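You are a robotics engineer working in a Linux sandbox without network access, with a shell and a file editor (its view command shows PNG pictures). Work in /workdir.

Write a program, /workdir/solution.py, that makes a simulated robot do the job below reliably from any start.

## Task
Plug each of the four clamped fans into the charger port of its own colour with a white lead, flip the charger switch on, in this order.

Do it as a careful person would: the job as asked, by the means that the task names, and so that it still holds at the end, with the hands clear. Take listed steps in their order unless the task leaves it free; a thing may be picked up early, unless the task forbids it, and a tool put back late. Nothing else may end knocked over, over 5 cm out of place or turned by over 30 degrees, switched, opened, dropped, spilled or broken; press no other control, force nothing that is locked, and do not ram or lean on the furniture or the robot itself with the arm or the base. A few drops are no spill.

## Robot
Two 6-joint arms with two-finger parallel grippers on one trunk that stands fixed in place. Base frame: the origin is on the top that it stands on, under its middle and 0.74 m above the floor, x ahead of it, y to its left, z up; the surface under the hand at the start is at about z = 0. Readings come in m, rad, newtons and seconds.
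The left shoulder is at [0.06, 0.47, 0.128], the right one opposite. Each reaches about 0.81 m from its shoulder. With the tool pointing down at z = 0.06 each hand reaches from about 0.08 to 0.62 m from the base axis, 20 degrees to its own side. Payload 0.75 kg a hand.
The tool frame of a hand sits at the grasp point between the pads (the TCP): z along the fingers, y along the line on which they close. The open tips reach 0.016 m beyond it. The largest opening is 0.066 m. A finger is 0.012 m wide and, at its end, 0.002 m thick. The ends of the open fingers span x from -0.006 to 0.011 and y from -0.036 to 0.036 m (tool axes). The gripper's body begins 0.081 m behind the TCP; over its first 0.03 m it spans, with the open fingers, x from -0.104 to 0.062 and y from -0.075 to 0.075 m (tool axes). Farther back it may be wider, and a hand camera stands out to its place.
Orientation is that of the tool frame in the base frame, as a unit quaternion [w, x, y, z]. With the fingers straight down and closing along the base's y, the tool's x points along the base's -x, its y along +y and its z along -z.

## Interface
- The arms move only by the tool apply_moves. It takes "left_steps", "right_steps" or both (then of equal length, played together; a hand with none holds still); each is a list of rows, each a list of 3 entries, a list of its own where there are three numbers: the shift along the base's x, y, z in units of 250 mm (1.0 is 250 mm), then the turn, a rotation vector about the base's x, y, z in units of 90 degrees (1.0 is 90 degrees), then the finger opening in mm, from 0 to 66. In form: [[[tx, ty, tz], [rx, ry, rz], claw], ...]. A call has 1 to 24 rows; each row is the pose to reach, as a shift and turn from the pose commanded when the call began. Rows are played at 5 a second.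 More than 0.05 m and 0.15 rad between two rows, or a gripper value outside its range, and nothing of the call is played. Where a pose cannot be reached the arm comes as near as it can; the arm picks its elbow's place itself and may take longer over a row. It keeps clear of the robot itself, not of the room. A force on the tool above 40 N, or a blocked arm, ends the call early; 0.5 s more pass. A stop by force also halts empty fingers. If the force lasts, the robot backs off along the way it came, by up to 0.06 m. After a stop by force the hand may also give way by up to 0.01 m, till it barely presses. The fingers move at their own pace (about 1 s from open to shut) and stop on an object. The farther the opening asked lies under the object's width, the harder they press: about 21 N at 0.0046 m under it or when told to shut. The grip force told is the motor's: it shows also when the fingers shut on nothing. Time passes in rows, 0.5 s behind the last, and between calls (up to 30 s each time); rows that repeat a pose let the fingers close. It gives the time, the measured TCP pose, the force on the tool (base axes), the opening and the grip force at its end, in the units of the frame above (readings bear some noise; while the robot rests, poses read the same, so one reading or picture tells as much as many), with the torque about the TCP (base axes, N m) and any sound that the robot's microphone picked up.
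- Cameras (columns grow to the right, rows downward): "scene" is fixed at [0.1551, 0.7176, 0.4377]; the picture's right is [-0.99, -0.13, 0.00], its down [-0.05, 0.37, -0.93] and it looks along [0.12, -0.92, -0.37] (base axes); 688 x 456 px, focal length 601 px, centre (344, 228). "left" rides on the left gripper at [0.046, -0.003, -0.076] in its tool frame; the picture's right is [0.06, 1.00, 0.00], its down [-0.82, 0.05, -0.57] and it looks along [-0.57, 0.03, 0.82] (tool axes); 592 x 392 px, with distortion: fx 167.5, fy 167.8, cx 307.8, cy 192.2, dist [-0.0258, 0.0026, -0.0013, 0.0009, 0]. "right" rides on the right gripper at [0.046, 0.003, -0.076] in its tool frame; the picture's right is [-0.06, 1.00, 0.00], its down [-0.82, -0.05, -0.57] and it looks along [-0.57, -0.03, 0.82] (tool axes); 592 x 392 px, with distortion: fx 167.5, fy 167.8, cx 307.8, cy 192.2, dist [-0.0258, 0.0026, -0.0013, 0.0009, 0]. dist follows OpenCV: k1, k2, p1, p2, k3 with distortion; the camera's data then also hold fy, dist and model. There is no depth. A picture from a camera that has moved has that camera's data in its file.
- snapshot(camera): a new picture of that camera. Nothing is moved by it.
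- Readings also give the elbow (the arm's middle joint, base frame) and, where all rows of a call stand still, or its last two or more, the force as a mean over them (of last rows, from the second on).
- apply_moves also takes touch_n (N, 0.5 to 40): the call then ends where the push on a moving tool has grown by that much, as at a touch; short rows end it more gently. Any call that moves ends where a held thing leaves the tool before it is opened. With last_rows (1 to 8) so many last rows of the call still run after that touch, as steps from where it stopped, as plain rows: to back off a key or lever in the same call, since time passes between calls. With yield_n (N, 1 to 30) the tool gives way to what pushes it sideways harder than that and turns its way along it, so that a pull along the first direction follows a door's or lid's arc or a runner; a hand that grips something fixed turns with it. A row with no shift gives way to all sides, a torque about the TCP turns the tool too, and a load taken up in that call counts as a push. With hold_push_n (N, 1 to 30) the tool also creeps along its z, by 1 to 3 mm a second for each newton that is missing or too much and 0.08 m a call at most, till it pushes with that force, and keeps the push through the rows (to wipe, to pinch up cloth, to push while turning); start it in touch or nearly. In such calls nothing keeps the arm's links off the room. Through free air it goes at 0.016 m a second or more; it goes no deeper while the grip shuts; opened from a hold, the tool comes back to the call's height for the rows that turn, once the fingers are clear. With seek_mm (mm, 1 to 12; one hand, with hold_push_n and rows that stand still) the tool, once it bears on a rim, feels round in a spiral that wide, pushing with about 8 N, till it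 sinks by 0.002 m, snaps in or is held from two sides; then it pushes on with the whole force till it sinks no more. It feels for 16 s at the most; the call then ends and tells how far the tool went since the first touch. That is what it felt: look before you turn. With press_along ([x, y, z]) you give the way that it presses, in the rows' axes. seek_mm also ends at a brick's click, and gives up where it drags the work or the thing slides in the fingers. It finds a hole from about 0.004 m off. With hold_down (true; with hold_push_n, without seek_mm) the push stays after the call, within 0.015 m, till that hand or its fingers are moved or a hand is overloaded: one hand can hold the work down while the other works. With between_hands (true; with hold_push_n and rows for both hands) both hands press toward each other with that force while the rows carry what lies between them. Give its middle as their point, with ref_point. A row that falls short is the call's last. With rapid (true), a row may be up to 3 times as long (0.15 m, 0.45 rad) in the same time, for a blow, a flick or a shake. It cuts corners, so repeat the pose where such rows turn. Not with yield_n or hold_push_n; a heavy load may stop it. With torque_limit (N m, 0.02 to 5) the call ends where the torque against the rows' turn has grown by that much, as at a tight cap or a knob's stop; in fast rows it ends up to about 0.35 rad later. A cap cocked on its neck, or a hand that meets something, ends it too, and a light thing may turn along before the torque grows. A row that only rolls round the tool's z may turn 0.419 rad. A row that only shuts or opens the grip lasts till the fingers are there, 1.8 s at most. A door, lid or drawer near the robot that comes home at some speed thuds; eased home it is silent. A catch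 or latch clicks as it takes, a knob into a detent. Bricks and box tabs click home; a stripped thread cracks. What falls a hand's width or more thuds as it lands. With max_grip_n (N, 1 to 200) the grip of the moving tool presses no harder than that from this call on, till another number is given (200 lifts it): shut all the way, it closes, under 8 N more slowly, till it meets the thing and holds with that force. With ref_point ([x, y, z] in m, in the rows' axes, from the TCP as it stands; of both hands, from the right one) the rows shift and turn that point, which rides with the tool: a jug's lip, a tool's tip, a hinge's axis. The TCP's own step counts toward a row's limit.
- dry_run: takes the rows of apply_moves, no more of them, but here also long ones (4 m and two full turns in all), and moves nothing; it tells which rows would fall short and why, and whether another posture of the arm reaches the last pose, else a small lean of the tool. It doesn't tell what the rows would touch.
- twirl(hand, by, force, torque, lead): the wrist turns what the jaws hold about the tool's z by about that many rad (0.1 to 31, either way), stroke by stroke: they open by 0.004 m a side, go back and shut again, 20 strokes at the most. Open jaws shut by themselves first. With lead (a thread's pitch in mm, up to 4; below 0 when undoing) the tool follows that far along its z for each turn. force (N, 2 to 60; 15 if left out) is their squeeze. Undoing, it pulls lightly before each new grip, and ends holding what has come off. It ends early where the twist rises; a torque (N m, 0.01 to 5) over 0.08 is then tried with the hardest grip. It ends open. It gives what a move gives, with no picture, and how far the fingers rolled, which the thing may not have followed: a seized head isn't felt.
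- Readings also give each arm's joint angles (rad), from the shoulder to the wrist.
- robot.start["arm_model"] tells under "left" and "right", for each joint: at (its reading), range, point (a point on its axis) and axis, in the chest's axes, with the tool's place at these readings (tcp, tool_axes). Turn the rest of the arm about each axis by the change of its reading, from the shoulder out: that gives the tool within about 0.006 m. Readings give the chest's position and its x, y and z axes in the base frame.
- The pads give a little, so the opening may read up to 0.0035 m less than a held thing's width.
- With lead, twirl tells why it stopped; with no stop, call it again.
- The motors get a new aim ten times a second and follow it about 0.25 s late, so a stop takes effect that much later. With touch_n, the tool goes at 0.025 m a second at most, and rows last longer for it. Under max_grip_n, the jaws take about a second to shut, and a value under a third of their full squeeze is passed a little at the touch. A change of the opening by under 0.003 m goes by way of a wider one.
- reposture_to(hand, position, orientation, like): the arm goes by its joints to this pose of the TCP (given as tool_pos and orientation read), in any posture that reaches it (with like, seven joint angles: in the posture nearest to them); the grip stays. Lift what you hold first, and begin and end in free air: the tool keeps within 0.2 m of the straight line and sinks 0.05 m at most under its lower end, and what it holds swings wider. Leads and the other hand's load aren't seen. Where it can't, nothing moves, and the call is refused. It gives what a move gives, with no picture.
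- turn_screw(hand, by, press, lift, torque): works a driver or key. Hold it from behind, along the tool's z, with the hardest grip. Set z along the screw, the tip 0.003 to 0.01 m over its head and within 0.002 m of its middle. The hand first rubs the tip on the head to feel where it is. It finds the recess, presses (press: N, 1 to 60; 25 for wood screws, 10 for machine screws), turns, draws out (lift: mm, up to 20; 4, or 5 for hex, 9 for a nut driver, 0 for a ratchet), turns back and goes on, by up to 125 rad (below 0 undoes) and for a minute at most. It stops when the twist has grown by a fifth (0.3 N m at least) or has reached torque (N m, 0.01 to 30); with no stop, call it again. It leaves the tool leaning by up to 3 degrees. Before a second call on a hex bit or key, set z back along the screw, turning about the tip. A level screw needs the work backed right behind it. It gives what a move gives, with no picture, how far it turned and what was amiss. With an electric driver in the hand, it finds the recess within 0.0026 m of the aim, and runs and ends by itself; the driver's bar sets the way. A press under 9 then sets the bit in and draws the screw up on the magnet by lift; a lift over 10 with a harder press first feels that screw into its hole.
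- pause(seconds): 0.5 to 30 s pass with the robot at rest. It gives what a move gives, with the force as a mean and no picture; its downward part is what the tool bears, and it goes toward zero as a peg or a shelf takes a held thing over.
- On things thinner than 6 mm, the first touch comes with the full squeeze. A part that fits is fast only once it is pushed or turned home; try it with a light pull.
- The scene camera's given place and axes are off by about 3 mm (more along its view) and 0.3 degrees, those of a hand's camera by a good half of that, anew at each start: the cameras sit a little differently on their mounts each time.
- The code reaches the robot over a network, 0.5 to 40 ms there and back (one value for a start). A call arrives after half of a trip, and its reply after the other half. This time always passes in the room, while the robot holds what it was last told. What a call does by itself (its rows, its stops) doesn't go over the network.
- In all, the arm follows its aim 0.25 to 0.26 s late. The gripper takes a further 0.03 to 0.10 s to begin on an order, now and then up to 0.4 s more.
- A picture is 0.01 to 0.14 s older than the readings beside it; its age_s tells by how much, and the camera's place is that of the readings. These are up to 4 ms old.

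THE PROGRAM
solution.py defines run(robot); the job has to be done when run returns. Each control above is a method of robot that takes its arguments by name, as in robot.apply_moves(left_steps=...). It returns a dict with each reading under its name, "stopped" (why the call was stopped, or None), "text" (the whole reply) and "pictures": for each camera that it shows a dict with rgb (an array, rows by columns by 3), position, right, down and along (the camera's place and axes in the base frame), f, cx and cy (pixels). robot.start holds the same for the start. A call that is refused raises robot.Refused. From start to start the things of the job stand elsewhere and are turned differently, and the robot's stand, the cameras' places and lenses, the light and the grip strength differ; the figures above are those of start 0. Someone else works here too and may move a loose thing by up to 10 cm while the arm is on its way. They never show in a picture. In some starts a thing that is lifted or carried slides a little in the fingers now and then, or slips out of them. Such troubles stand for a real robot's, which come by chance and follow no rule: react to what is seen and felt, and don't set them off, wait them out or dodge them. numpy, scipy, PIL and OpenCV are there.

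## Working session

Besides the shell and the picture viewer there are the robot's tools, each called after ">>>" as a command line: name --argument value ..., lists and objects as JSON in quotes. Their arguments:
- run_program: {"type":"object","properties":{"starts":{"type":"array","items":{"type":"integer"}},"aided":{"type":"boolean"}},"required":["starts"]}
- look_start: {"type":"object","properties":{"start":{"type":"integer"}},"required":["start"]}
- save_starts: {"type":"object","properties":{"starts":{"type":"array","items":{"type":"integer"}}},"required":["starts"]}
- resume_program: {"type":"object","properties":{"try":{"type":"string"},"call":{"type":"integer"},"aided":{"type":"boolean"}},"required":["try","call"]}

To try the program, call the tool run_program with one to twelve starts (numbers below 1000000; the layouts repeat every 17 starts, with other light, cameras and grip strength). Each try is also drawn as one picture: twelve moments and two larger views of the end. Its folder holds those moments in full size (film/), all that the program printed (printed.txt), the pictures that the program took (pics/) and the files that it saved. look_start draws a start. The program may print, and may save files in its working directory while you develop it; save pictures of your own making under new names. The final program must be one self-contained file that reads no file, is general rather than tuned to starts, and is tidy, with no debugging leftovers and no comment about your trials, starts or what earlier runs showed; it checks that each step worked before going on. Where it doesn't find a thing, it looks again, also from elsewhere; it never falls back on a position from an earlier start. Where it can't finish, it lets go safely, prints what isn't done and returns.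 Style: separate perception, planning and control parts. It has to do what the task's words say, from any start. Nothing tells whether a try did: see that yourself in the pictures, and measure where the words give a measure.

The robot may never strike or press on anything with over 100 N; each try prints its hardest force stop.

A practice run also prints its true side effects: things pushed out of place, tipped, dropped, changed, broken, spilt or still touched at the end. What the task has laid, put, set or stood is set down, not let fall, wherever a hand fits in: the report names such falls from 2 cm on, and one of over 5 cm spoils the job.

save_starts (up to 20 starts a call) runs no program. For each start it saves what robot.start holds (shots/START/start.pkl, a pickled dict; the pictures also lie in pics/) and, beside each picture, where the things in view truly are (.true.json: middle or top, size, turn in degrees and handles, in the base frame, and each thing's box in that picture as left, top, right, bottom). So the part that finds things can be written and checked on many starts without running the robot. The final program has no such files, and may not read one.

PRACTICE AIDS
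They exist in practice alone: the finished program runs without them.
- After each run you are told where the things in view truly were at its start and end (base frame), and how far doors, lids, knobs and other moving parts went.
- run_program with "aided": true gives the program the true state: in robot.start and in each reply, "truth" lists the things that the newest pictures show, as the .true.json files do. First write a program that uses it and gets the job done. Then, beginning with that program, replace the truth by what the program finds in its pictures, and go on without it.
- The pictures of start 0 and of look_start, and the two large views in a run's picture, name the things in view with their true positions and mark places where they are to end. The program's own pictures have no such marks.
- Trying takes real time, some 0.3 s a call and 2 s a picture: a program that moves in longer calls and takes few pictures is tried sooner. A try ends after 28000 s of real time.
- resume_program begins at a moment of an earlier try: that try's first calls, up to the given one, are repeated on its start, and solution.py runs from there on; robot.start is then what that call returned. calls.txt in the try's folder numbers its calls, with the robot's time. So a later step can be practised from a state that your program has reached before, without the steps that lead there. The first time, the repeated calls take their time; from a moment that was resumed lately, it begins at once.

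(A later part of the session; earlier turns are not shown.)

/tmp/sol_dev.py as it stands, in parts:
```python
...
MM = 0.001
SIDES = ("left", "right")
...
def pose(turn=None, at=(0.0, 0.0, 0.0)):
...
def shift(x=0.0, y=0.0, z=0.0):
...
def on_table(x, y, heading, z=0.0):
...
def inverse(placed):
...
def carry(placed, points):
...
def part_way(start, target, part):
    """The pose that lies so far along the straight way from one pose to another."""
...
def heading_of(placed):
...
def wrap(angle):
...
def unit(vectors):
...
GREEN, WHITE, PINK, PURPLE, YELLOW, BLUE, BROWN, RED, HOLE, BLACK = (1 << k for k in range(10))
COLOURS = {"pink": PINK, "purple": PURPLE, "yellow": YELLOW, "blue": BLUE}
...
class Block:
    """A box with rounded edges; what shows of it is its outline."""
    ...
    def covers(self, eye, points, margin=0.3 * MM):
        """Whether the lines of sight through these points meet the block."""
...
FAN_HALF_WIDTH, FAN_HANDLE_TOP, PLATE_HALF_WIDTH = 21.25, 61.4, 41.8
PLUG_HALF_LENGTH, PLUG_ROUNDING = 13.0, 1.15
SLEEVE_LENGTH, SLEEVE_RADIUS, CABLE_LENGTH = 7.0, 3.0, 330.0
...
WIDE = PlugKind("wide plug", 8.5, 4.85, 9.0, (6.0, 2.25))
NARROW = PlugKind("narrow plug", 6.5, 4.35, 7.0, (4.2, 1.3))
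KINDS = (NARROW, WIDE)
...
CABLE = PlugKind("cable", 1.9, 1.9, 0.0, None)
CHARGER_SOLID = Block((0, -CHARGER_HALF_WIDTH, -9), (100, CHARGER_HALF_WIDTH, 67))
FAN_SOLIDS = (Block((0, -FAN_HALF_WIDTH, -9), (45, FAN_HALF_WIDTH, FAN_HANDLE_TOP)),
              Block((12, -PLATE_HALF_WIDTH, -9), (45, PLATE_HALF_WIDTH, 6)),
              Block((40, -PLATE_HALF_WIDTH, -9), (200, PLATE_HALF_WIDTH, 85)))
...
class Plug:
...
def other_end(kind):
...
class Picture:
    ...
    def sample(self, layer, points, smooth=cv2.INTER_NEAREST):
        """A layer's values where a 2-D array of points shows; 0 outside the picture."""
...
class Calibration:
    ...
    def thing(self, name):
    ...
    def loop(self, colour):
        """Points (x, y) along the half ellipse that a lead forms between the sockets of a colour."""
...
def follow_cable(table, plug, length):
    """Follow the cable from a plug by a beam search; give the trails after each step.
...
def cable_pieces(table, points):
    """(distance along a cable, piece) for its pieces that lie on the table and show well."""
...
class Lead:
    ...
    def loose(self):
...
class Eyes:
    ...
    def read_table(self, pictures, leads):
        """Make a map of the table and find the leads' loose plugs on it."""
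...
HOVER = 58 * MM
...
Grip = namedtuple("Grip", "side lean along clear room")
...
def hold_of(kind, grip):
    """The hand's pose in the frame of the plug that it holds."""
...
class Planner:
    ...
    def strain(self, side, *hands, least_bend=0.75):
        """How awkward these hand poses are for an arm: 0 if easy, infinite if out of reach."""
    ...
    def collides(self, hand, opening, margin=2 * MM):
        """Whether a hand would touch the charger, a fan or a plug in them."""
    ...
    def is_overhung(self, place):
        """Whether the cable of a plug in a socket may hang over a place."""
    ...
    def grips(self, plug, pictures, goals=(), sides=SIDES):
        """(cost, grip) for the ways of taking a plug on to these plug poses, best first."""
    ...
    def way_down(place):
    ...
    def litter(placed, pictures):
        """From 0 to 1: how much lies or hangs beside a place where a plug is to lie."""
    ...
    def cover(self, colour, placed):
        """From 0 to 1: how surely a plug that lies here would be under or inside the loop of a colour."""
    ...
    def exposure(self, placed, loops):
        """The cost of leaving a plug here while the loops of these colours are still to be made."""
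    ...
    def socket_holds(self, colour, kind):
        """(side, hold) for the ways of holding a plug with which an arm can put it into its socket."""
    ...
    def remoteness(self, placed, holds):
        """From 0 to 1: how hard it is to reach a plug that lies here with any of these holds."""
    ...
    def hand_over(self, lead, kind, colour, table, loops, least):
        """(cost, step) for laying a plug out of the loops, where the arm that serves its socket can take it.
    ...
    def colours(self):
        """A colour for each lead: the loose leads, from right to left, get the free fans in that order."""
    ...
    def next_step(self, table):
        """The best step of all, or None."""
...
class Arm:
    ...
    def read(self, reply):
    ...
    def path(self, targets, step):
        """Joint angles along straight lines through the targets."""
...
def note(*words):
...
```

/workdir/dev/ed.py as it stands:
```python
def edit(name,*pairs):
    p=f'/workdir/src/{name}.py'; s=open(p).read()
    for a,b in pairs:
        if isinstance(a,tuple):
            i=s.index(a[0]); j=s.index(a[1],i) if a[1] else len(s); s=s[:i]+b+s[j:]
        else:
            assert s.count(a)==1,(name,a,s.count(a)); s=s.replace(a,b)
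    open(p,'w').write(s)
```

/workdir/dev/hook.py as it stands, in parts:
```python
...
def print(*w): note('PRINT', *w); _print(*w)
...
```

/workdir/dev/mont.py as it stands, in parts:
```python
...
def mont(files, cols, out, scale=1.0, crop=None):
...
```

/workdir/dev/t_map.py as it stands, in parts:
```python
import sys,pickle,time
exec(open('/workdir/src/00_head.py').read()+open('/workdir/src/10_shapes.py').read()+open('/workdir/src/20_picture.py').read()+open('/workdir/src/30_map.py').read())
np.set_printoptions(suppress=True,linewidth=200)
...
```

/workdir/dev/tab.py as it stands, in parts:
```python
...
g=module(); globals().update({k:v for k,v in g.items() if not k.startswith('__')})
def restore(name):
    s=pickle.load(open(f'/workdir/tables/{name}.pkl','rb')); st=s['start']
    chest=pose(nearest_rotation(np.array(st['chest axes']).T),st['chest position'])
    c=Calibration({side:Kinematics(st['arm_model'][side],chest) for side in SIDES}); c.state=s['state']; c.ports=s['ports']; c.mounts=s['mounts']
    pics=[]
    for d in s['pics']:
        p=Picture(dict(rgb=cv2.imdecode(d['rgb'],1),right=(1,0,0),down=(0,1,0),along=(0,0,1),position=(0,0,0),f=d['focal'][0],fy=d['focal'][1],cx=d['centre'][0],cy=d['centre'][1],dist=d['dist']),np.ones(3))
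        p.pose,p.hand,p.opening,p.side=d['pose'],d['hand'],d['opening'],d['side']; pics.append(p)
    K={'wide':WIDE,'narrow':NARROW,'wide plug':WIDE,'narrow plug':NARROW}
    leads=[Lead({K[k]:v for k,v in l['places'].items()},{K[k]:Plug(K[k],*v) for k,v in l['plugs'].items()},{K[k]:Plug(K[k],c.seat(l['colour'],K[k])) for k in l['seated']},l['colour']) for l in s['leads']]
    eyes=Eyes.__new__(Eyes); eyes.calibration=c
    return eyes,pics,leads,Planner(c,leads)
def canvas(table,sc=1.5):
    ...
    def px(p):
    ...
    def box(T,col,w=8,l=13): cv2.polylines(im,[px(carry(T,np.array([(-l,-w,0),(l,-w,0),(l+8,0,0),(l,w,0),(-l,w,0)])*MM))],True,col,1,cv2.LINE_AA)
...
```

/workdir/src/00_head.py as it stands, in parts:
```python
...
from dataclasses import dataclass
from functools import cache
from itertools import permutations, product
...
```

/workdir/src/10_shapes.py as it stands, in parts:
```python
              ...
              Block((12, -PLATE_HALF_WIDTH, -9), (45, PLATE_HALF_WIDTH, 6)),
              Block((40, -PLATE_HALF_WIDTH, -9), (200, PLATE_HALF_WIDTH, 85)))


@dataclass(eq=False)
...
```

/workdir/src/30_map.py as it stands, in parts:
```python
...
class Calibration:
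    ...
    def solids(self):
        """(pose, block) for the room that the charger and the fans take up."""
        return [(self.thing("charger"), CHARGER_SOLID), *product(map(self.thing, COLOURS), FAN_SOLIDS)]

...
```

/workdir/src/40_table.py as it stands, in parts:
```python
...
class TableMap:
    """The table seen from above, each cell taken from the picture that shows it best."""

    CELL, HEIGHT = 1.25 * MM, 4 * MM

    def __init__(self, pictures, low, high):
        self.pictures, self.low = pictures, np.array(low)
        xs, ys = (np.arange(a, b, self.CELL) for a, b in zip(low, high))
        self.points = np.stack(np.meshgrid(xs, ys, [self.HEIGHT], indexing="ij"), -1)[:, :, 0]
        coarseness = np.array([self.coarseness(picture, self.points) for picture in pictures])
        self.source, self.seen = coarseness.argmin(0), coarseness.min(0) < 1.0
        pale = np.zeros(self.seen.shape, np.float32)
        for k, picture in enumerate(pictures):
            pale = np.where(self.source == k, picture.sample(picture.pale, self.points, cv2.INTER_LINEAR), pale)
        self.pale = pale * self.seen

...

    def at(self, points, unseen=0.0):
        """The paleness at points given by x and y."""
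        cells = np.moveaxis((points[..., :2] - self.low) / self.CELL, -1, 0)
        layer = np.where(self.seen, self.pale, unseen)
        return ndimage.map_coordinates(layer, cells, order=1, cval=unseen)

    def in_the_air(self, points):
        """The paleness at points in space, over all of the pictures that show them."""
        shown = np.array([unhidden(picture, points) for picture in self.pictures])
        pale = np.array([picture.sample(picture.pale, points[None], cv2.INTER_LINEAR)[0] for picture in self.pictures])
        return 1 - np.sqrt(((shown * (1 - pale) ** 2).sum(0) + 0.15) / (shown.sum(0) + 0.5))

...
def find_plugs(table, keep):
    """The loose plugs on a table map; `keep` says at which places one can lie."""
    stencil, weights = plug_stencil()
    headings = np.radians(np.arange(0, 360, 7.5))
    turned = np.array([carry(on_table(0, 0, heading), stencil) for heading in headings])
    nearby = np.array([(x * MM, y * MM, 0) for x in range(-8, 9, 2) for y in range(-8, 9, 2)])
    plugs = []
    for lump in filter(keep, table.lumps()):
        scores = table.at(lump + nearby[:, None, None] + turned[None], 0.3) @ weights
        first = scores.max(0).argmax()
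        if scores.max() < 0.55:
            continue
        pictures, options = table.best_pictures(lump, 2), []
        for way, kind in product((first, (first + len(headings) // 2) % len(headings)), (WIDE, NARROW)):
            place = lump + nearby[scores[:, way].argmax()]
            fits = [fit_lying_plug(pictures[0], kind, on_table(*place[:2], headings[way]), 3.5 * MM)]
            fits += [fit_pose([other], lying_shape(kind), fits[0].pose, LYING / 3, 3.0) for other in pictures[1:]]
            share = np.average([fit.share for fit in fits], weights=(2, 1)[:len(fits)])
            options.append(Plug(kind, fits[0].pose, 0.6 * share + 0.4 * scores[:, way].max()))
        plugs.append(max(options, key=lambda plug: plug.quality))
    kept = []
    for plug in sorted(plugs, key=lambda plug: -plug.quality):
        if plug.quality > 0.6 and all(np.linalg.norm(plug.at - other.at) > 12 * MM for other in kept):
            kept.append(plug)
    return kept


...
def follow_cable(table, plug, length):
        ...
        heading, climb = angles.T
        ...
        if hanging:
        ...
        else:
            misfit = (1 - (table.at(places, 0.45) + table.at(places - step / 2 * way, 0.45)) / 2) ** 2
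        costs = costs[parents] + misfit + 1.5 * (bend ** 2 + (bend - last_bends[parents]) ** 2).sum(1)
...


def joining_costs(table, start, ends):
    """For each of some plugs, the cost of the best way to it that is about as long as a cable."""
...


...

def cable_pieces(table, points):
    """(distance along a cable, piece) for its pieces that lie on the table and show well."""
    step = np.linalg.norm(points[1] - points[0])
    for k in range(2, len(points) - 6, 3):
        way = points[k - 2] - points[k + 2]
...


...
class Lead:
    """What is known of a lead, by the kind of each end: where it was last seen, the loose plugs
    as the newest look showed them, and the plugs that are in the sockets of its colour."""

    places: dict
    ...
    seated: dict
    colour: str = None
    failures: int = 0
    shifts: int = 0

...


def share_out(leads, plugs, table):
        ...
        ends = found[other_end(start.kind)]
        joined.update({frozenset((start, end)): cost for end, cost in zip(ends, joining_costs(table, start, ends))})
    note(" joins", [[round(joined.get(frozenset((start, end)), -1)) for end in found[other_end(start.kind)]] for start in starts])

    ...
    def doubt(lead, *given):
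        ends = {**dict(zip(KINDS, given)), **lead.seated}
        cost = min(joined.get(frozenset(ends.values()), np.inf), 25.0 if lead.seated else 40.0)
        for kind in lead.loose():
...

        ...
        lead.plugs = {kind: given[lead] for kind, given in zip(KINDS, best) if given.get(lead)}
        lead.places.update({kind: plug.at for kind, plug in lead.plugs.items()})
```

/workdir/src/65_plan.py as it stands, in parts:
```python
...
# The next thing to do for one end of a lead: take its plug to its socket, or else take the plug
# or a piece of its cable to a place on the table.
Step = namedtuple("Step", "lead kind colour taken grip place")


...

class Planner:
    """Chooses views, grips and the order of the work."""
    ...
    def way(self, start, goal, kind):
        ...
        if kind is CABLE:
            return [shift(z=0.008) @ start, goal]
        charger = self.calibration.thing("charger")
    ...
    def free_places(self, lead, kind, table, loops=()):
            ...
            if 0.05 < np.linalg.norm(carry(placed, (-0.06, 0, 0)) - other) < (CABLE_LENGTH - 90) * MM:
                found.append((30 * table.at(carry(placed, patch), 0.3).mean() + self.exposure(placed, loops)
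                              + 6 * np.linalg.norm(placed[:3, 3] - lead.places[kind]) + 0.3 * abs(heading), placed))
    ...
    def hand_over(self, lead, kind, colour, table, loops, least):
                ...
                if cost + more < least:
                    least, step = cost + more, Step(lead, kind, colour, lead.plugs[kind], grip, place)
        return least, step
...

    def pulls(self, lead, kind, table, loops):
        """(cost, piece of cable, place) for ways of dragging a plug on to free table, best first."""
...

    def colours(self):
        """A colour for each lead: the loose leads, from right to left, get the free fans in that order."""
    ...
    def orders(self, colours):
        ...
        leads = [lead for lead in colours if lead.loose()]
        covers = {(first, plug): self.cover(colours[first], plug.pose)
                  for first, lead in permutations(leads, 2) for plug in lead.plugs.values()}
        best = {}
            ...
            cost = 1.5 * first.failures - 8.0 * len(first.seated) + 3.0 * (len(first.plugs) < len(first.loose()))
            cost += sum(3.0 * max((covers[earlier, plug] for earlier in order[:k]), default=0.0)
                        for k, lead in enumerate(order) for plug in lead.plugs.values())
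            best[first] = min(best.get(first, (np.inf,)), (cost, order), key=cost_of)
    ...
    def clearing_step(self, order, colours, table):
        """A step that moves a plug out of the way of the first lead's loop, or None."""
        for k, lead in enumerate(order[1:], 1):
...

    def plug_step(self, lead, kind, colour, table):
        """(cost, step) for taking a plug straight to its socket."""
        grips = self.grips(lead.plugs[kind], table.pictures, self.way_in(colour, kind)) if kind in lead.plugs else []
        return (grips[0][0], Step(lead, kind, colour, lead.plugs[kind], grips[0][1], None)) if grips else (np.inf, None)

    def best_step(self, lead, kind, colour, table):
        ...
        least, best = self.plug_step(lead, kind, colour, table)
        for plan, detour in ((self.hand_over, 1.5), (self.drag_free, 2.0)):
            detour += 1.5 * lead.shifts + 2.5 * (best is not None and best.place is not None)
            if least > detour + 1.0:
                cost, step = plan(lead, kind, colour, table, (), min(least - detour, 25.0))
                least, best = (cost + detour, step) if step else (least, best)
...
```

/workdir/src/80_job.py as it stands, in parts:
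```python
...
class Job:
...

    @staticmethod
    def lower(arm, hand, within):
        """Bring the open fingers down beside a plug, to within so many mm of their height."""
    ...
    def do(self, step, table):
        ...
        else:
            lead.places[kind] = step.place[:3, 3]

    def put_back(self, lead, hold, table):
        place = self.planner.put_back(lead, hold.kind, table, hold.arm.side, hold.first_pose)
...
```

View /workdir/view/a.png

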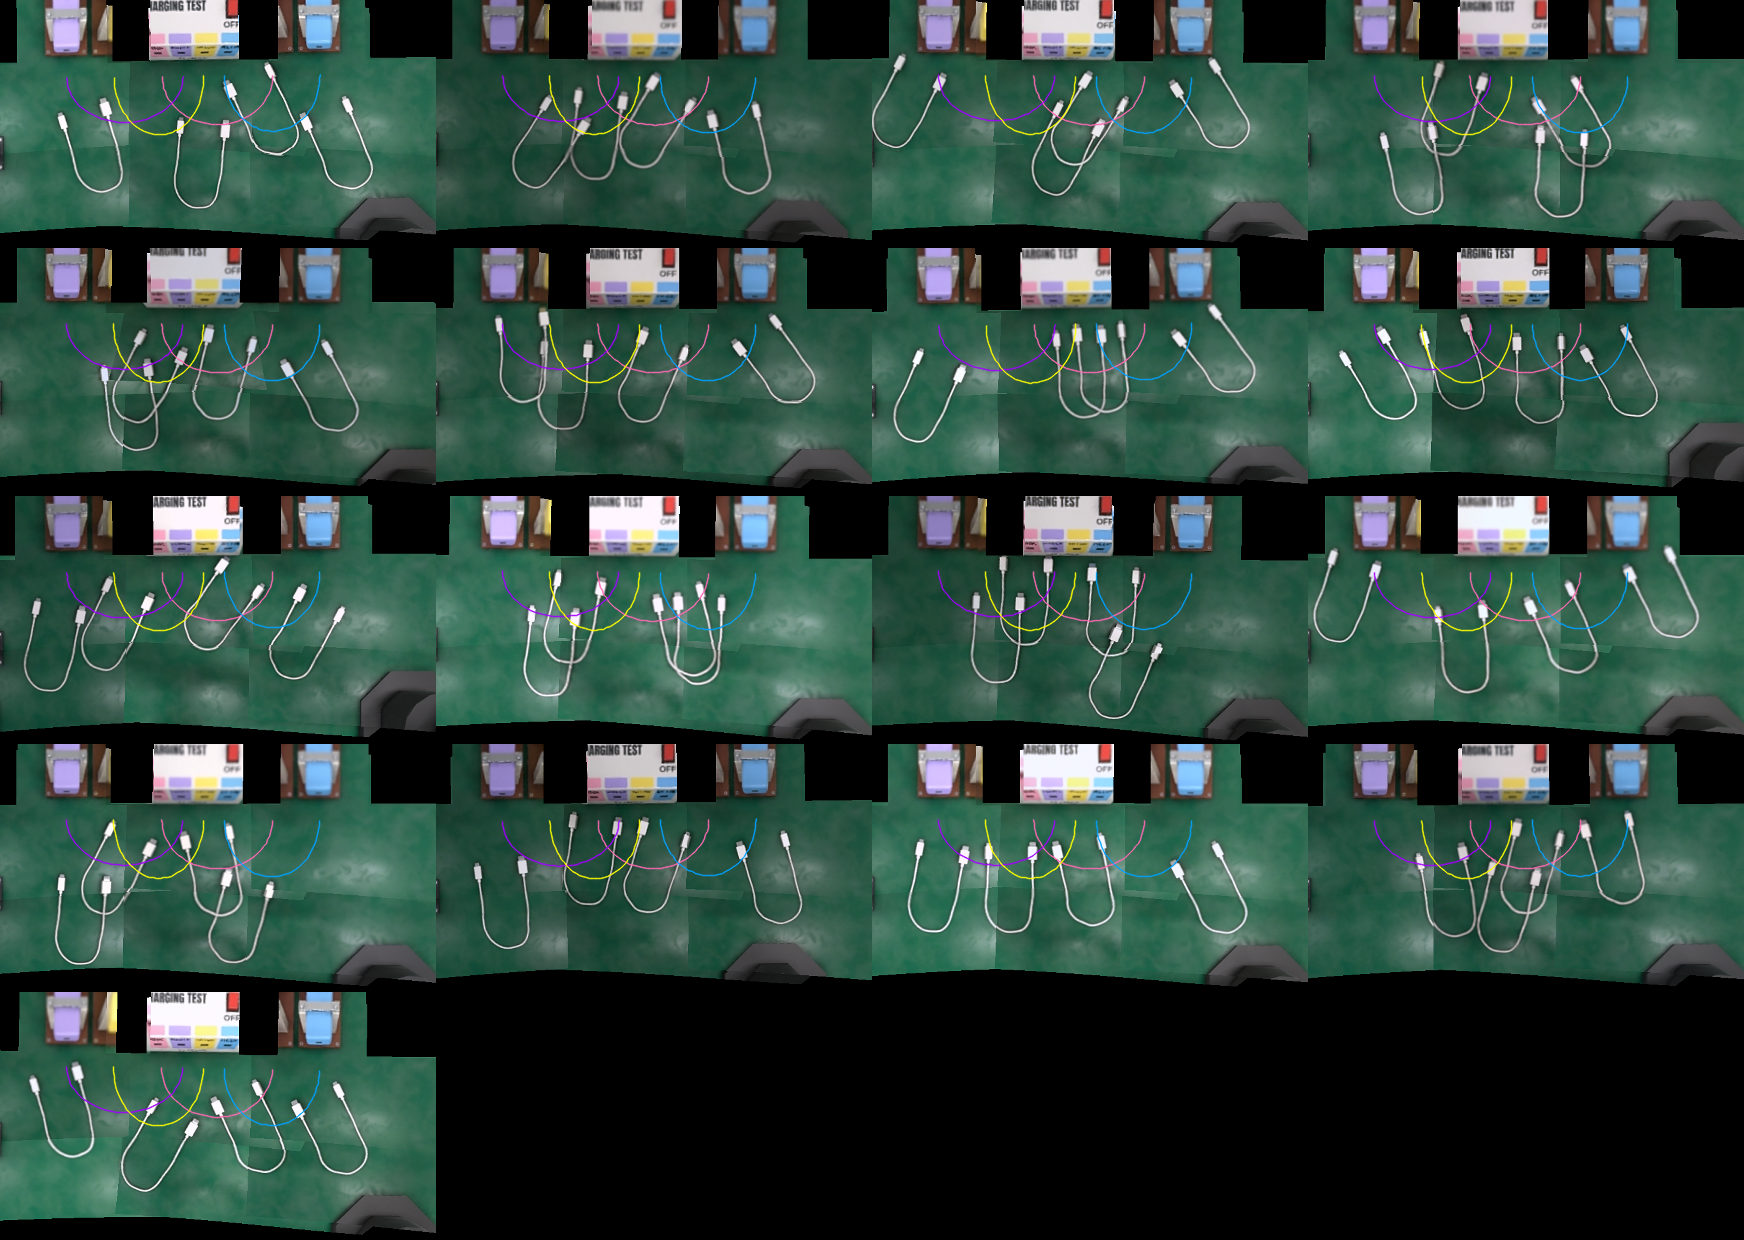

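```bash
cd /workdir; export OMP_NUM_THREADS=1 OPENBLAS_NUM_THREADS=1
cat > dev/t_ord.py <<'E'
import sys,time; sys.path.insert(0,'/workdir/dev')
from tab import *
for name in sys.argv[1:]:
    eyes,pics,leads,planner=restore(name); table=eyes.read_table(pics,leads); col=planner.colours(); out=[]
    L={c:l for l,c in col.items()}
    for swap in ((0,0),(1,0),(0,1),(1,1)):
        m=dict(L)
        if swap[0]: m['purple'],m['yellow']=m['yellow'],m['purple']
        if swap[1]: m['pink'],m['blue']=m['blue'],m['pink']
        cov={(a,b):max(planner.cover(a,p.pose) for p in m[b].plugs.values()) for a in m for b in m if a!=b}
        best=min((sum(max([cov[e,c] for e in o[:k]],default=0)>0.5 for k,c in enumerate(o)),o) for o in permutations(m))
        out.append(f"{best[0]} {''.join(c[:2] for c in best[1])}")
    print(name,out)
E
(python dev/t_ord.py L{0..8} > /tmp/a.txt & python dev/t_ord.py L{9..16} > /tmp/b.txt; wait); cat /tmp/a.txt /tmp/b.txt; cat exp/resume.py; ls exp
```

```text
L0 ['0 puyepibl', '1 piblyepu', '1 blpuyepi', '2 blpiyepu']
L1 ['1 piblpuye', '1 piblyepu', '2 blpipuye', '2 blpiyepu']
L2 ['1 blpuyepi', '1 piblyepu', '1 blpuyepi', '2 blpiyepu']
L3 ['1 blyepipu', '2 blpiyepu', '1 blyepipu', '2 blpiyepu']
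L4 ['1 piblpuye', '1 piblyepu', '2 blpipuye', '2 blpiyepu']
L5 ['1 piblpuye', '1 piblpuye', '2 blpipuye', '2 blpipuye']
L6 ['1 piblpuye', '1 piblyepu', '1 yepiblpu', '2 blpiyepu']
L7 ['1 blyepipu', '1 piblyepu', '1 blyepipu', '2 blpiyepu']
L8 ['0 piblyepu', '1 piblpuye', '1 blpiyepu', '2 blpipuye']
L9 ['2 blpipuye', '2 blpiyepu', '2 blpipuye', '2 blpiyepu']
L10 ['1 piblpuye', '1 piblyepu', '2 blpipuye', '2 blpiyepu']
L11 ['0 yepiblpu', '1 piblyepu', '1 blyepipu', '2 blpiyepu']
L12 ['1 blpiyepu', '1 blpipuye', '0 blpiyepu', '0 blpipuye']
L13 ['1 blyepipu', '1 piblyepu', '1 blyepipu', '2 blpiyepu']
L14 ['0 piblyepu', '1 piblpuye', '1 blpiyepu', '2 blpipuye']
L15 ['1 blpuyepi', '2 blpiyepu', '1 blpuyepi', '2 blpiyepu']
L16 ['0 piblyepu', '1 piblpuye', '1 blpiyepu', '2 blpipuye']
import os, re, pickle, glob
def run(robot):
    k = re.search(r'start(\d+)', os.getcwd()).group(1)
    first = pickle.load(open(sorted(glob.glob(f'/workdir/runs/*_start{k}/rec.pkl'), key=os.path.getsize)[-1], 'rb'))[2]
    first['pictures'] = {c: dict(v, rgb=cv2.imdecode(v['rgb'], 1)) for c, v in first['pictures'].items()}
    robot.start = first
    job = Job(robot); now = robot.pause(seconds=0.5)
    for arm in job.arms.values():
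        arm.read(now); arm.aim = arm.joints - arm.play.offsets(np.zeros(6))
    job.find_rig()
    pictures = job.take_views(job.planner.rig_views((0.2, 0.0), SIDES))
    for lead, colour in zip(job.leads, COLOURS):
        for kind in KINDS:
            if job.eyes.shows_seated(pictures, colour, kind):
                lead.seated.add(kind); lead.colour = colour; lead.places[kind] = job.calibration.seat(colour, kind)[:3, 3]
    print([(l.colour, len(l.seated)) for l in job.leads])
    job.ROUNDS = ROUNDS
    try: job.connect_fans()
    except Trouble as t: print('Stopped', t)
    job.clear_hands()
ROUNDS = 3
common.py
e1.py
e2.py
e3.py
resume.py
survey.py
```

```bash
cd /workdir; export OMP_NUM_THREADS=1 OPENBLAS_NUM_THREADS=1
cat > /tmp/r.py <<'E'
import sys; sys.path.insert(0,'/workdir/dev')
from tab import *
eyes,pics,leads,planner=restore('L0'); print(eyes.calibration.kinematics['left'].limits.T,eyes.calibration.kinematics['right'].limits.T)
for side in SIDES:
  for h in (90,-90):
    print(side,h)
    for x in (0.25,0.2,0.15,0.1,0.05,0.0):
        row=''
        for y in np.arange(0.3,-0.41,-0.05):
            s=min(planner.strain(side,*(shift(z=z)@on_table(x,y,np.radians(h),0.002)@hold_of(CABLE,Grip(side,l,-3,.4,4.5)) for z in (HOVER,0))) for l in planner.LEANS[:3])
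            row+=' .' if s<0.1 else ' x' if np.isinf(s) else ' %d'%min(9,s*10)
        print('  %.2f'%x,row)
E
python /tmp/r.py
```

```text
[[-3.05433 -1.81514  0.03491 -3.05433 -1.8326  -3.05433]
 [ 3.05433  1.22173  3.10669  3.05433  2.19911  3.05433]] [[-3.05433 -1.81514  0.03491 -3.05433 -1.8326  -3.05433]
 [ 3.05433  1.22173  3.10669  3.05433  2.19911  3.05433]]
left 90
  0.25  . . . . . . . x x x x x x x x
  0.20  . . . . . . . . x x x x x x x
  0.15  . . . . . . . . x x x x x x x
  0.10  . . x x x x x x x x x x x x x
  0.05  x x x x x x x x x x x x x x x
  0.00  x x x x x x x x x x x x x x x
left -90
  0.25  . . . . . . . . . x x x x x x
  0.20  . . . . . . . . . 2 x x x x x
  0.15  . . . . . . . . . . x x x x x
  0.10  . . . . . . . . . . x x x x x
  0.05  . . . . . . . . . . x x x x x
  0.00  . . . . . . . . . . x x x x x
right 90
  0.25  x x x x . . . . . . . . . . .
  0.20  x x x x . . . . . . . . . . .
  0.15  x x x 1 . . . . . . . . . . .
  0.10  x x x . . . . . . . . . . . .
  0.05  x x x . . . . . . . . . . . .
  0.00  x x x . . . . . . . . . . . .
right -90
  0.25  x x x x x x . . . . . . . . .
  0.20  x x x x x 2 . . . . . . . . .
  0.15  x x x x x x . . . . . . . . .
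  0.10  x x x x x x x x x x x x . . .
  0.05  x x x x x x x x x x x x x x x
  0.00  x x x x x x x x x x x x x x x
```

View /workdir/start0/pics/000_scene.png

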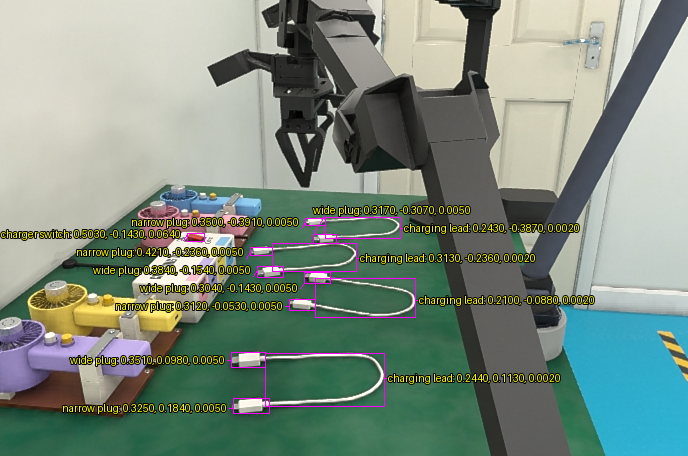

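```bash
cd /workdir; export OMP_NUM_THREADS=1 OPENBLAS_NUM_THREADS=1
cat > /tmp/e.py <<'E'
import sys; sys.path.insert(0,'/workdir/dev')
from ed import edit
edit('10_shapes',
('''              Block((40, -PLATE_HALF_WIDTH, -9), (200, PLATE_HALF_WIDTH, 85)))
''','''              Block((40, -PLATE_HALF_WIDTH, -9), (200, PLATE_HALF_WIDTH, 85)))
TRUNK_SOLIDS = (Block((-50, -50, -9), (45, 50, 70)), Block((-200, -30, 0), (18, 30, 600)))
'''))
edit('30_map',
('''        """(pose, block) for the room that the charger and the fans take up."""
        return [(self.thing("charger"), CHARGER_SOLID), *product(map(self.thing, COLOURS), FAN_SOLIDS)]''',
'''        """(pose, block) for the room that the charger, the fans and the robot's trunk take up."""
        return [(self.thing("charger"), CHARGER_SOLID), *product(map(self.thing, COLOURS), FAN_SOLIDS),
                *product([np.eye(4)], TRUNK_SOLIDS)]'''))
edit('40_table',
(('''        pale = np.zeros(self.seen.shape, np.float32)''','''    @staticmethod
    def coarseness'''),
'''        self.pale, self.foreign = np.zeros(self.seen.shape, np.float32), np.zeros(self.seen.shape, bool)
        for k, picture in enumerate(pictures):
            mine = self.seen & (self.source == k)
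            self.pale[mine] = picture.sample(picture.pale, self.points, cv2.INTER_LINEAR)[mine]
            self.foreign[mine] = picture.sample(picture.colours, self.points)[mine] & (GREEN | WHITE) == 0
        self.foreign = ndimage.binary_opening(self.foreign, np.ones((7, 7)))
        self.likely_pale = np.where(self.seen, self.pale, self.UNSEEN)

'''),
('''    CELL, HEIGHT = 1.25 * MM, 4 * MM
''','''    CELL, HEIGHT, UNSEEN = 1.25 * MM, 4 * MM, 0.4
'''),
(('''    def at(self, points, unseen=0.0):''','''    def in_the_air'''),
'''    def cells(self, points):
        return (points[..., :2] - self.low) / self.CELL

    def at(self, points, layer=None):
        """The paleness, or another layer's values, at points given by x and y."""
        layer = self.likely_pale if layer is None else layer
        return ndimage.map_coordinates(layer, np.moveaxis(self.cells(points), -1, 0), order=1, cval=self.UNSEEN)

    def crowding(self, cable):
        """A layer that tells, from 0 to 1, how near each cell is to anything but the lead with this cable."""
        own = np.zeros(self.seen.shape, np.uint8)
        tips = [np.array([end, end + 25 * MM * unit(end - inner)]) for end, inner in (cable[:2], cable[:-3:-1])]
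        for points, width in ((cable, 11 * MM), *((tip, 24 * MM) for tip in tips)):
            cv2.polylines(own, [self.cells(points)[:, ::-1].round().astype(np.int32)], False, 1, int(width / self.CELL))
        taken = ndimage.binary_opening(self.pale > 0.5, np.ones((2, 2))) & (own == 0) | self.foreign
        nearness = np.clip(1 - ndimage.distance_transform_edt(~taken) * self.CELL / 0.03, 0, 1) ** 2
        return np.maximum(nearness, 0.2 * self.UNSEEN * ~self.seen)

'''),
('''table.at(lump + nearby[:, None, None] + turned[None], 0.3)''','''table.at(lump + nearby[:, None, None] + turned[None])'''),
('''(table.at(places, 0.45) + table.at(places - step / 2 * way, 0.45))''','''(table.at(places) + table.at(places - step / 2 * way))'''),
(('''def joining_costs''','''def cable_pieces'''),
'''# A cable between two plugs: how badly it fits the pictures, and its points from the narrow plug on.
Join = namedtuple("Join", "cost points")
NO_JOIN = Join(np.inf, None)


def from_narrow(points, start):
    return points if start.kind is NARROW else points[::-1]


def find_joins(table, start, ends):
    """For each of some plugs, the best way to it that is about as long as a cable."""
    best = [NO_JOIN] * len(ends)
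    for trails in follow_cable(table, start, 1.15 * CABLE_LENGTH * MM) if ends else ():
        for k, end in enumerate(ends):
            total = (trails.costs + (np.linalg.norm((trails.points[:, -1] - end.tail)[:, :2], axis=1) / (3 * MM)) ** 2
                     + (wrap(trails.headings - heading_of(end.pose)) / 0.4) ** 2
                     + ((trails.length / MM - CABLE_LENGTH) / 8) ** 2)
            if total.min() < best[k].cost:
                best[k] = Join(total.min(), from_narrow(trails.points[total.argmin()], start))
    return best


def cable_of(table, lead, kind):
    """Points along a lead's cable from its narrow plug on; unless known, as traced from this end or the other."""
    if lead.cable is not None:
        return lead.cable
    start = lead.plugs.get(kind) or {**lead.plugs, **lead.seated}[other_end(kind)]
    *_, trails = follow_cable(table, start, CABLE_LENGTH * MM)
    return from_narrow(trails.points[0], start)


'''),
('''    for k in range(2, len(points) - 6, 3):''','''    for k in range(3, len(points) - 3, 3):'''),
('''    as the newest look showed them, and the plugs that are in the sockets of its colour."""
''','''    as the newest look showed them, and the plugs that are in the sockets of its colour."""
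'''),
('''    colour: str = None
    failures''','''    cable: np.ndarray = None
    colour: str = None
    failures'''),
('''{frozenset((start, end)): cost for end, cost in zip(ends, joining_costs(table, start, ends))})
    note(" joins", [[round(joined.get(frozenset((start, end)), -1)) for''','''{frozenset((start, end)): join for end, join in zip(ends, find_joins(table, start, ends))})
    note(" joins", [[round(min(joined[frozenset((start, end))].cost, 9999)) for'''),
('''min(joined.get(frozenset(ends.values()), np.inf), 25.0''','''min(joined.get(frozenset(ends.values()), NO_JOIN).cost, 25.0'''),
('''        lead.places.update({kind: plug.at for kind, plug in lead.plugs.items()})''',
'''        lead.places.update({kind: plug.at for kind, plug in lead.plugs.items()})
        join = joined.get(frozenset({**lead.plugs, **lead.seated}.values()), NO_JOIN)
        lead.cable = join.points if join.cost < 25.0 else None'''))
edit('65_plan',
('''# or a piece of its cable to a place on the table.
Step = namedtuple("Step", "lead kind colour taken grip place")
''','''# or a piece of its cable to a place on the table; `ends` tells where plugs will lie after that.
Step = namedtuple("Step", "lead kind colour taken grip place ends")
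'''),
('''class Planner:''','''def dragged(tail, path, reach, kind):
    """The pose in which a plug lands when a piece of its cable, `reach` away at most, is drawn along a path."""
    for point in path:
        away = (tail - point)[:2]
        tail = point + np.r_[away, 0.0] * min(1.0, reach / np.linalg.norm(away))
    heading = np.arctan2(away[1], away[0])
    return on_table(*tail[:2], heading, kind.half_height * MM) @ shift(x=(PLUG_HALF_LENGTH + SLEEVE_LENGTH) * MM)


class Planner:'''),
('''            return [shift(z=0.008) @ start, goal]''','''            return [shift(z=0.012) @ start, goal]'''),
('''table.at(carry(placed, patch), 0.3).mean()''','''table.at(carry(placed, patch)).mean()'''),
('''Step(lead, kind, colour, lead.plugs[kind], grip, place)''','''Step(lead, kind, colour, lead.plugs[kind], grip, place, {kind: place})'''),
('''Step(lead, kind, colour, lead.plugs[kind], grips[0][1], None))''','''Step(lead, kind, colour, lead.plugs[kind], grips[0][1], None, {}))'''),
(('''    def pulls(self''','''    def colours(self'''),
'''    def pulls(self, lead, kinds, cable, table):
        """(piece of cable, place, where loose plugs land) for the drags that move these ends of a lead."""
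        tails = {NARROW: cable[0], WIDE: cable[-1]}
        for distance, piece in cable_pieces(table, cable):
            reaches = {kind: max(np.linalg.norm((tails[kind] - piece.at)[:2]), 0.85 * length)
                       for kind, length in ((NARROW, distance), (WIDE, CABLE_LENGTH * MM - distance))}
            for heading, far in product(np.radians(np.arange(0, 360, 15)), np.arange(0.04, 0.17, 0.02)):
                place = shift(far * np.cos(heading), far * np.sin(heading)) @ piece.pose
                drawn = {kind: np.linalg.norm((tails[kind] - place[:3, 3])[:2]) - reaches[kind] for kind in KINDS}
                if all(drawn[kind] > 0.025 for kind in kinds) and all(drawn[kind] < 0 for kind in lead.seated):
                    path = np.linspace(piece.at, place[:3, 3], 6)
                    yield piece, place, {kind: dragged(tails[kind], path, reaches[kind], kind)
                                         for kind in KINDS if drawn[kind] > 0.005}

    def pull_cost(self, piece, place, ends, colour, crowding, loops):
        """What speaks against a drag: pushed cable, things in the way and bad places for the plugs."""
        def crossings(start, end):
            return crowding(np.linspace(start, end, 24)).mean() * np.linalg.norm(end - start) / 0.02

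        way, middle = place[:3, 3] - piece.at, self.calibration.loop(colour).mean(0)
        cost = 5 * np.linalg.norm(way) + 20 * abs(way @ piece.pose[:3, 0]) + crossings(piece.at, place[:3, 3])
        for landed in ends.values():
            local = inverse(self.calibration.thing("charger")) @ landed
            if not -0.25 < local[0, 3] < -0.04:
                return np.inf
            cost += (5 * crowding(carry(landed, np.array([(-12, 0, 0), (0, 0, 0), (12, 0, 0)]) * MM)).max()
                     + 0.5 * crossings(place[:3, 3], landed[:3, 3]) + self.exposure(landed, loops)
                     + 0.4 * heading_of(local) ** 2 + 20 * (landed[1, 3] - middle[1]) ** 2)
        return cost

    def drag(self, lead, kinds, colour, table, loops, least):
        """(cost, step) for dragging these plugs by their cable from where they can't be taken or can't stay.

        Only steps that cost less than `least` are sought.
        """
        step, cable = None, cable_of(table, lead, kinds[0])
        crowding = partial(table.at, layer=table.crowding(cable))
        holds = {kind: self.socket_holds(colour, kind) for kind in lead.loose()}
        pulls = ((self.pull_cost(*pull, colour, crowding, loops), *pull) for pull in self.pulls(lead, kinds, cable, table))
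        for cost, piece, place, ends in sorted(pulls, key=cost_of)[:150]:
            if cost > least:
                break
            passed = [part_way(place, piece.pose, part) for part in (0.0, 0.3, 0.6)]
            cost += sum(3 * self.litter(placed, table.pictures) for placed in (*passed, *ends.values())
                        if self.is_overhung(placed[:3, 3]))
            for kind, landed in ends.items():
                cost += 4 * self.remoteness(landed, holds[kind]) if cost < least else 0.0
            for turn in (np.eye(4), on_table(0, 0, np.pi)) if cost < least else ():
                taken = Plug(CABLE, piece.pose @ turn, piece.quality)
                for more, grip in self.grips(taken, table.pictures, self.way_down(place @ turn))[:1]:
                    if cost + more < least and not self.collides(place @ turn @ hold_of(CABLE, grip), 22.0):
                        least, step = cost + more, Step(lead, kinds[0], colour, taken, grip, place @ turn, ends)
        return least, step

'''),
('''        covers = {(first, plug): self.cover(colours[first], plug.pose)
                  for first, lead in permutations(leads, 2) for plug in lead.plugs.values()}''',
'''        covers = {(first, lead): max((self.cover(colours[first], plug.pose) for plug in lead.plugs.values()), default=0.0)
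                  for first, lead in permutations(leads, 2)}'''),
('''            cost += sum(3.0 * max((covers[earlier, plug] for earlier in order[:k]), default=0.0)
                        for k, lead in enumerate(order) for plug in lead.plugs.values())''',
'''            cost += sum(3.0 * max(covers[earlier, lead] for earlier in order[:k]) for k, lead in enumerate(order[1:], 1))'''),
(('''        """A step that moves a plug out of the way''','''    def plug_step'''),
'''        """A step that moves another lead out of the way of the first one's loop, or None.

        Dragging is preferred: a plug that is carried back pushes its cable over its neighbours.
        """
        for k, lead in enumerate(order[1:], 1):
            kinds = [kind for kind, plug in lead.plugs.items() if self.cover(colours[order[0]], plug.pose) > 0.5]
            if kinds and lead.shifts < 4:
                loops = [colours[earlier] for earlier in order[:k]]
                least, step = self.drag(lead, kinds, colours[lead], table, loops, 12.0)
                step = self.hand_over(lead, kinds[0], colours[lead], table, loops, least - 5.0)[1] or step
                note(" clear", colours[lead], [kind.name for kind in kinds], round(least, 1), step and step.taken.kind.name)
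                if step:
                    return step
        return None

'''),
('''        for plan, detour in ((self.hand_over, 1.5), (self.drag_free, 2.0)):
            detour += 1.5 * lead.shifts + 2.5 * (best is not None and best.place is not None)
            if least > detour + 1.0:
                cost, step = plan(lead, kind, colour, table, (), min(least - detour, 25.0))''',
'''        for plan, detour in ((partial(self.hand_over, lead, kind), 1.5), (partial(self.drag, lead, [kind]), 1.5)):
            detour += 1.5 * lead.shifts + 2.0 * (best is not None and best.place is not None)
            if least > detour + 1.0:
                cost, step = plan(colour, table, (), min(least - detour, 25.0))'''))
edit('00_head',('from functools import cache','from functools import cache, partial'))
edit('80_job',
('''        else:
            lead.places[kind] = step.place[:3, 3]
''','''        lead.places.update({end: placed[:3, 3] for end, placed in step.ends.items()})
'''))
edit('../dev/tab',('''for k in l['seated']},l['colour'])''','''for k in l['seated']},colour=l['colour'])''')) if False else None
s=open('/workdir/dev/tab.py').read().replace("for k in l['seated']},l['colour'])","for k in l['seated']},colour=l['colour'])"); open('/workdir/dev/tab.py','w').write(s)
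E
python /tmp/e.py
cat > dev/t_tab.py <<'E'
"""t_tab.py names...: read the table, plan the next step, draw"""
import sys,time; sys.path.insert(0,'/workdir/dev')
from tab import *
g['note']=(lambda *a: print(*a) if a[0] in os.environ.get('N',' clear, order').split(',') else None)
ims=[]
for name in sys.argv[1:]:
    t=time.time(); eyes,pics,leads,planner=restore(name); table=eyes.read_table(pics,leads); t1=time.time()
    step=planner.next_step(table); im,px,box=canvas(table,float(os.environ.get('S',0.62)))
    for c,col in zip(COLOURS,((180,105,255),(255,0,160),(0,255,255),(255,160,0))): cv2.polylines(im,[px(eyes.calibration.loop(c))],False,col,1,cv2.LINE_AA)
    if step:
        box(step.taken.pose,(0,255,0),12,6)
        if step.place is not None:
            box(step.place,(255,255,0),6,6); cv2.line(im,tuple(px(step.taken.at)),tuple(px(step.place[:3,3])),(0,255,0),1,cv2.LINE_AA)
            for T in step.ends.values(): box(T,(0,0,255)); cv2.line(im,tuple(px(T[:3,3])),tuple(px(step.place[:3,3])),(0,0,255),1,cv2.LINE_AA)
    print(name,round(t1-t,1),round(time.time()-t1,1),step and (step.colour,step.kind.name,step.taken.kind.name,step.grip.side,step.place is not None))
    cv2.putText(im,name,(50,20),0,0.5,(0,255,255),1); ims.append(im[:,int(im.shape[1]*.09):-int(im.shape[1]*.03)])
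mont(ims,int(os.environ.get("C",4)),os.environ.get('O','/workdir/view/a.png'))
E
(O=/tmp/1.png python dev/t_tab.py L{1..7} L9 > /tmp/a.txt & O=/tmp/2.png python dev/t_tab.py L10 L12 L13 L15 L0 L8 L11 L16 > /tmp/b.txt; wait); cat /tmp/a.txt /tmp/b.txt | sed 's/ plug//g'; python -c "
import cv2,numpy as np; cv2.imwrite('/workdir/view/a.png',np.vstack([cv2.imread('/tmp/1.png'),cv2.imread('/tmp/2.png')]))"
```

```text
 order ['pink', 'blue', 'purple', 'yellow'] 3.0
 clear yellow ['wide'] 2.4 cable
L1 7.4 4.7 ('yellow', 'wide', 'cable', 'right', True)
 order ['yellow', 'pink', 'blue', 'purple'] 2.3
 clear pink ['wide'] 1.8 cable
L2 8.1 4.1 ('pink', 'wide', 'cable', 'right', True)
 order ['yellow', 'pink', 'blue', 'purple'] 3.3
L3 5.7 1.1 ('yellow', 'narrow', 'narrow', 'left', False)
 order ['pink', 'blue', 'purple', 'yellow'] 3.0
 clear yellow ['wide'] 1.0 cable
L4 5.9 5.6 ('yellow', 'wide', 'cable', 'right', True)
 order ['pink', 'blue', 'yellow', 'purple'] 3.0
L5 5.7 1.1 ('pink', 'narrow', 'narrow', 'right', False)
 order ['pink', 'blue', 'yellow', 'purple'] 3.0
 clear yellow ['narrow', 'wide'] 3.6 cable
L6 5.2 4.2 ('yellow', 'narrow', 'cable', 'left', True)
 order ['blue', 'yellow', 'pink', 'purple'] 3.0
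 clear pink ['narrow'] 0.9 cable
L7 5.1 6.8 ('pink', 'narrow', 'cable', 'right', True)
 order ['blue', 'pink', 'purple', 'yellow'] 6.0
 clear pink ['narrow', 'wide'] 5.5 cable
L9 5.7 4.2 ('pink', 'narrow', 'cable', 'right', True)
 order ['pink', 'blue', 'purple', 'yellow'] 3.0
 clear yellow ['wide'] 3.5 cable
L10 7.4 5.9 ('yellow', 'wide', 'cable', 'right', True)
 order ['pink', 'blue', 'yellow', 'purple'] 2.5
 clear blue ['wide'] 1.3 cable
L12 8.5 3.9 ('blue', 'wide', 'cable', 'right', True)
 order ['pink', 'blue', 'yellow', 'purple'] 3.0
 clear yellow ['wide'] 0.7 cable
L13 5.2 5.3 ('yellow', 'wide', 'cable', 'right', True)
 order ['blue', 'purple', 'yellow', 'pink'] 3.0
 clear pink ['narrow'] 2.8 cable
L15 5.6 6.4 ('pink', 'narrow', 'cable', 'right', True)
 order ['purple', 'yellow', 'pink', 'blue'] 0.6
L0 5.7 1.2 ('purple', 'wide', 'wide', 'right', False)
 order ['pink', 'blue', 'yellow', 'purple'] 0.0
L8 6.0 2.0 ('pink', 'narrow', 'narrow', 'right', False)
 order ['yellow', 'pink', 'blue', 'purple'] 0.0
L11 5.3 1.0 ('yellow', 'narrow', 'narrow', 'left', False)
 order ['yellow', 'pink', 'blue', 'purple'] 0.0
L16 6.4 1.8 ('yellow', 'narrow', 'narrow', 'left', False)
```

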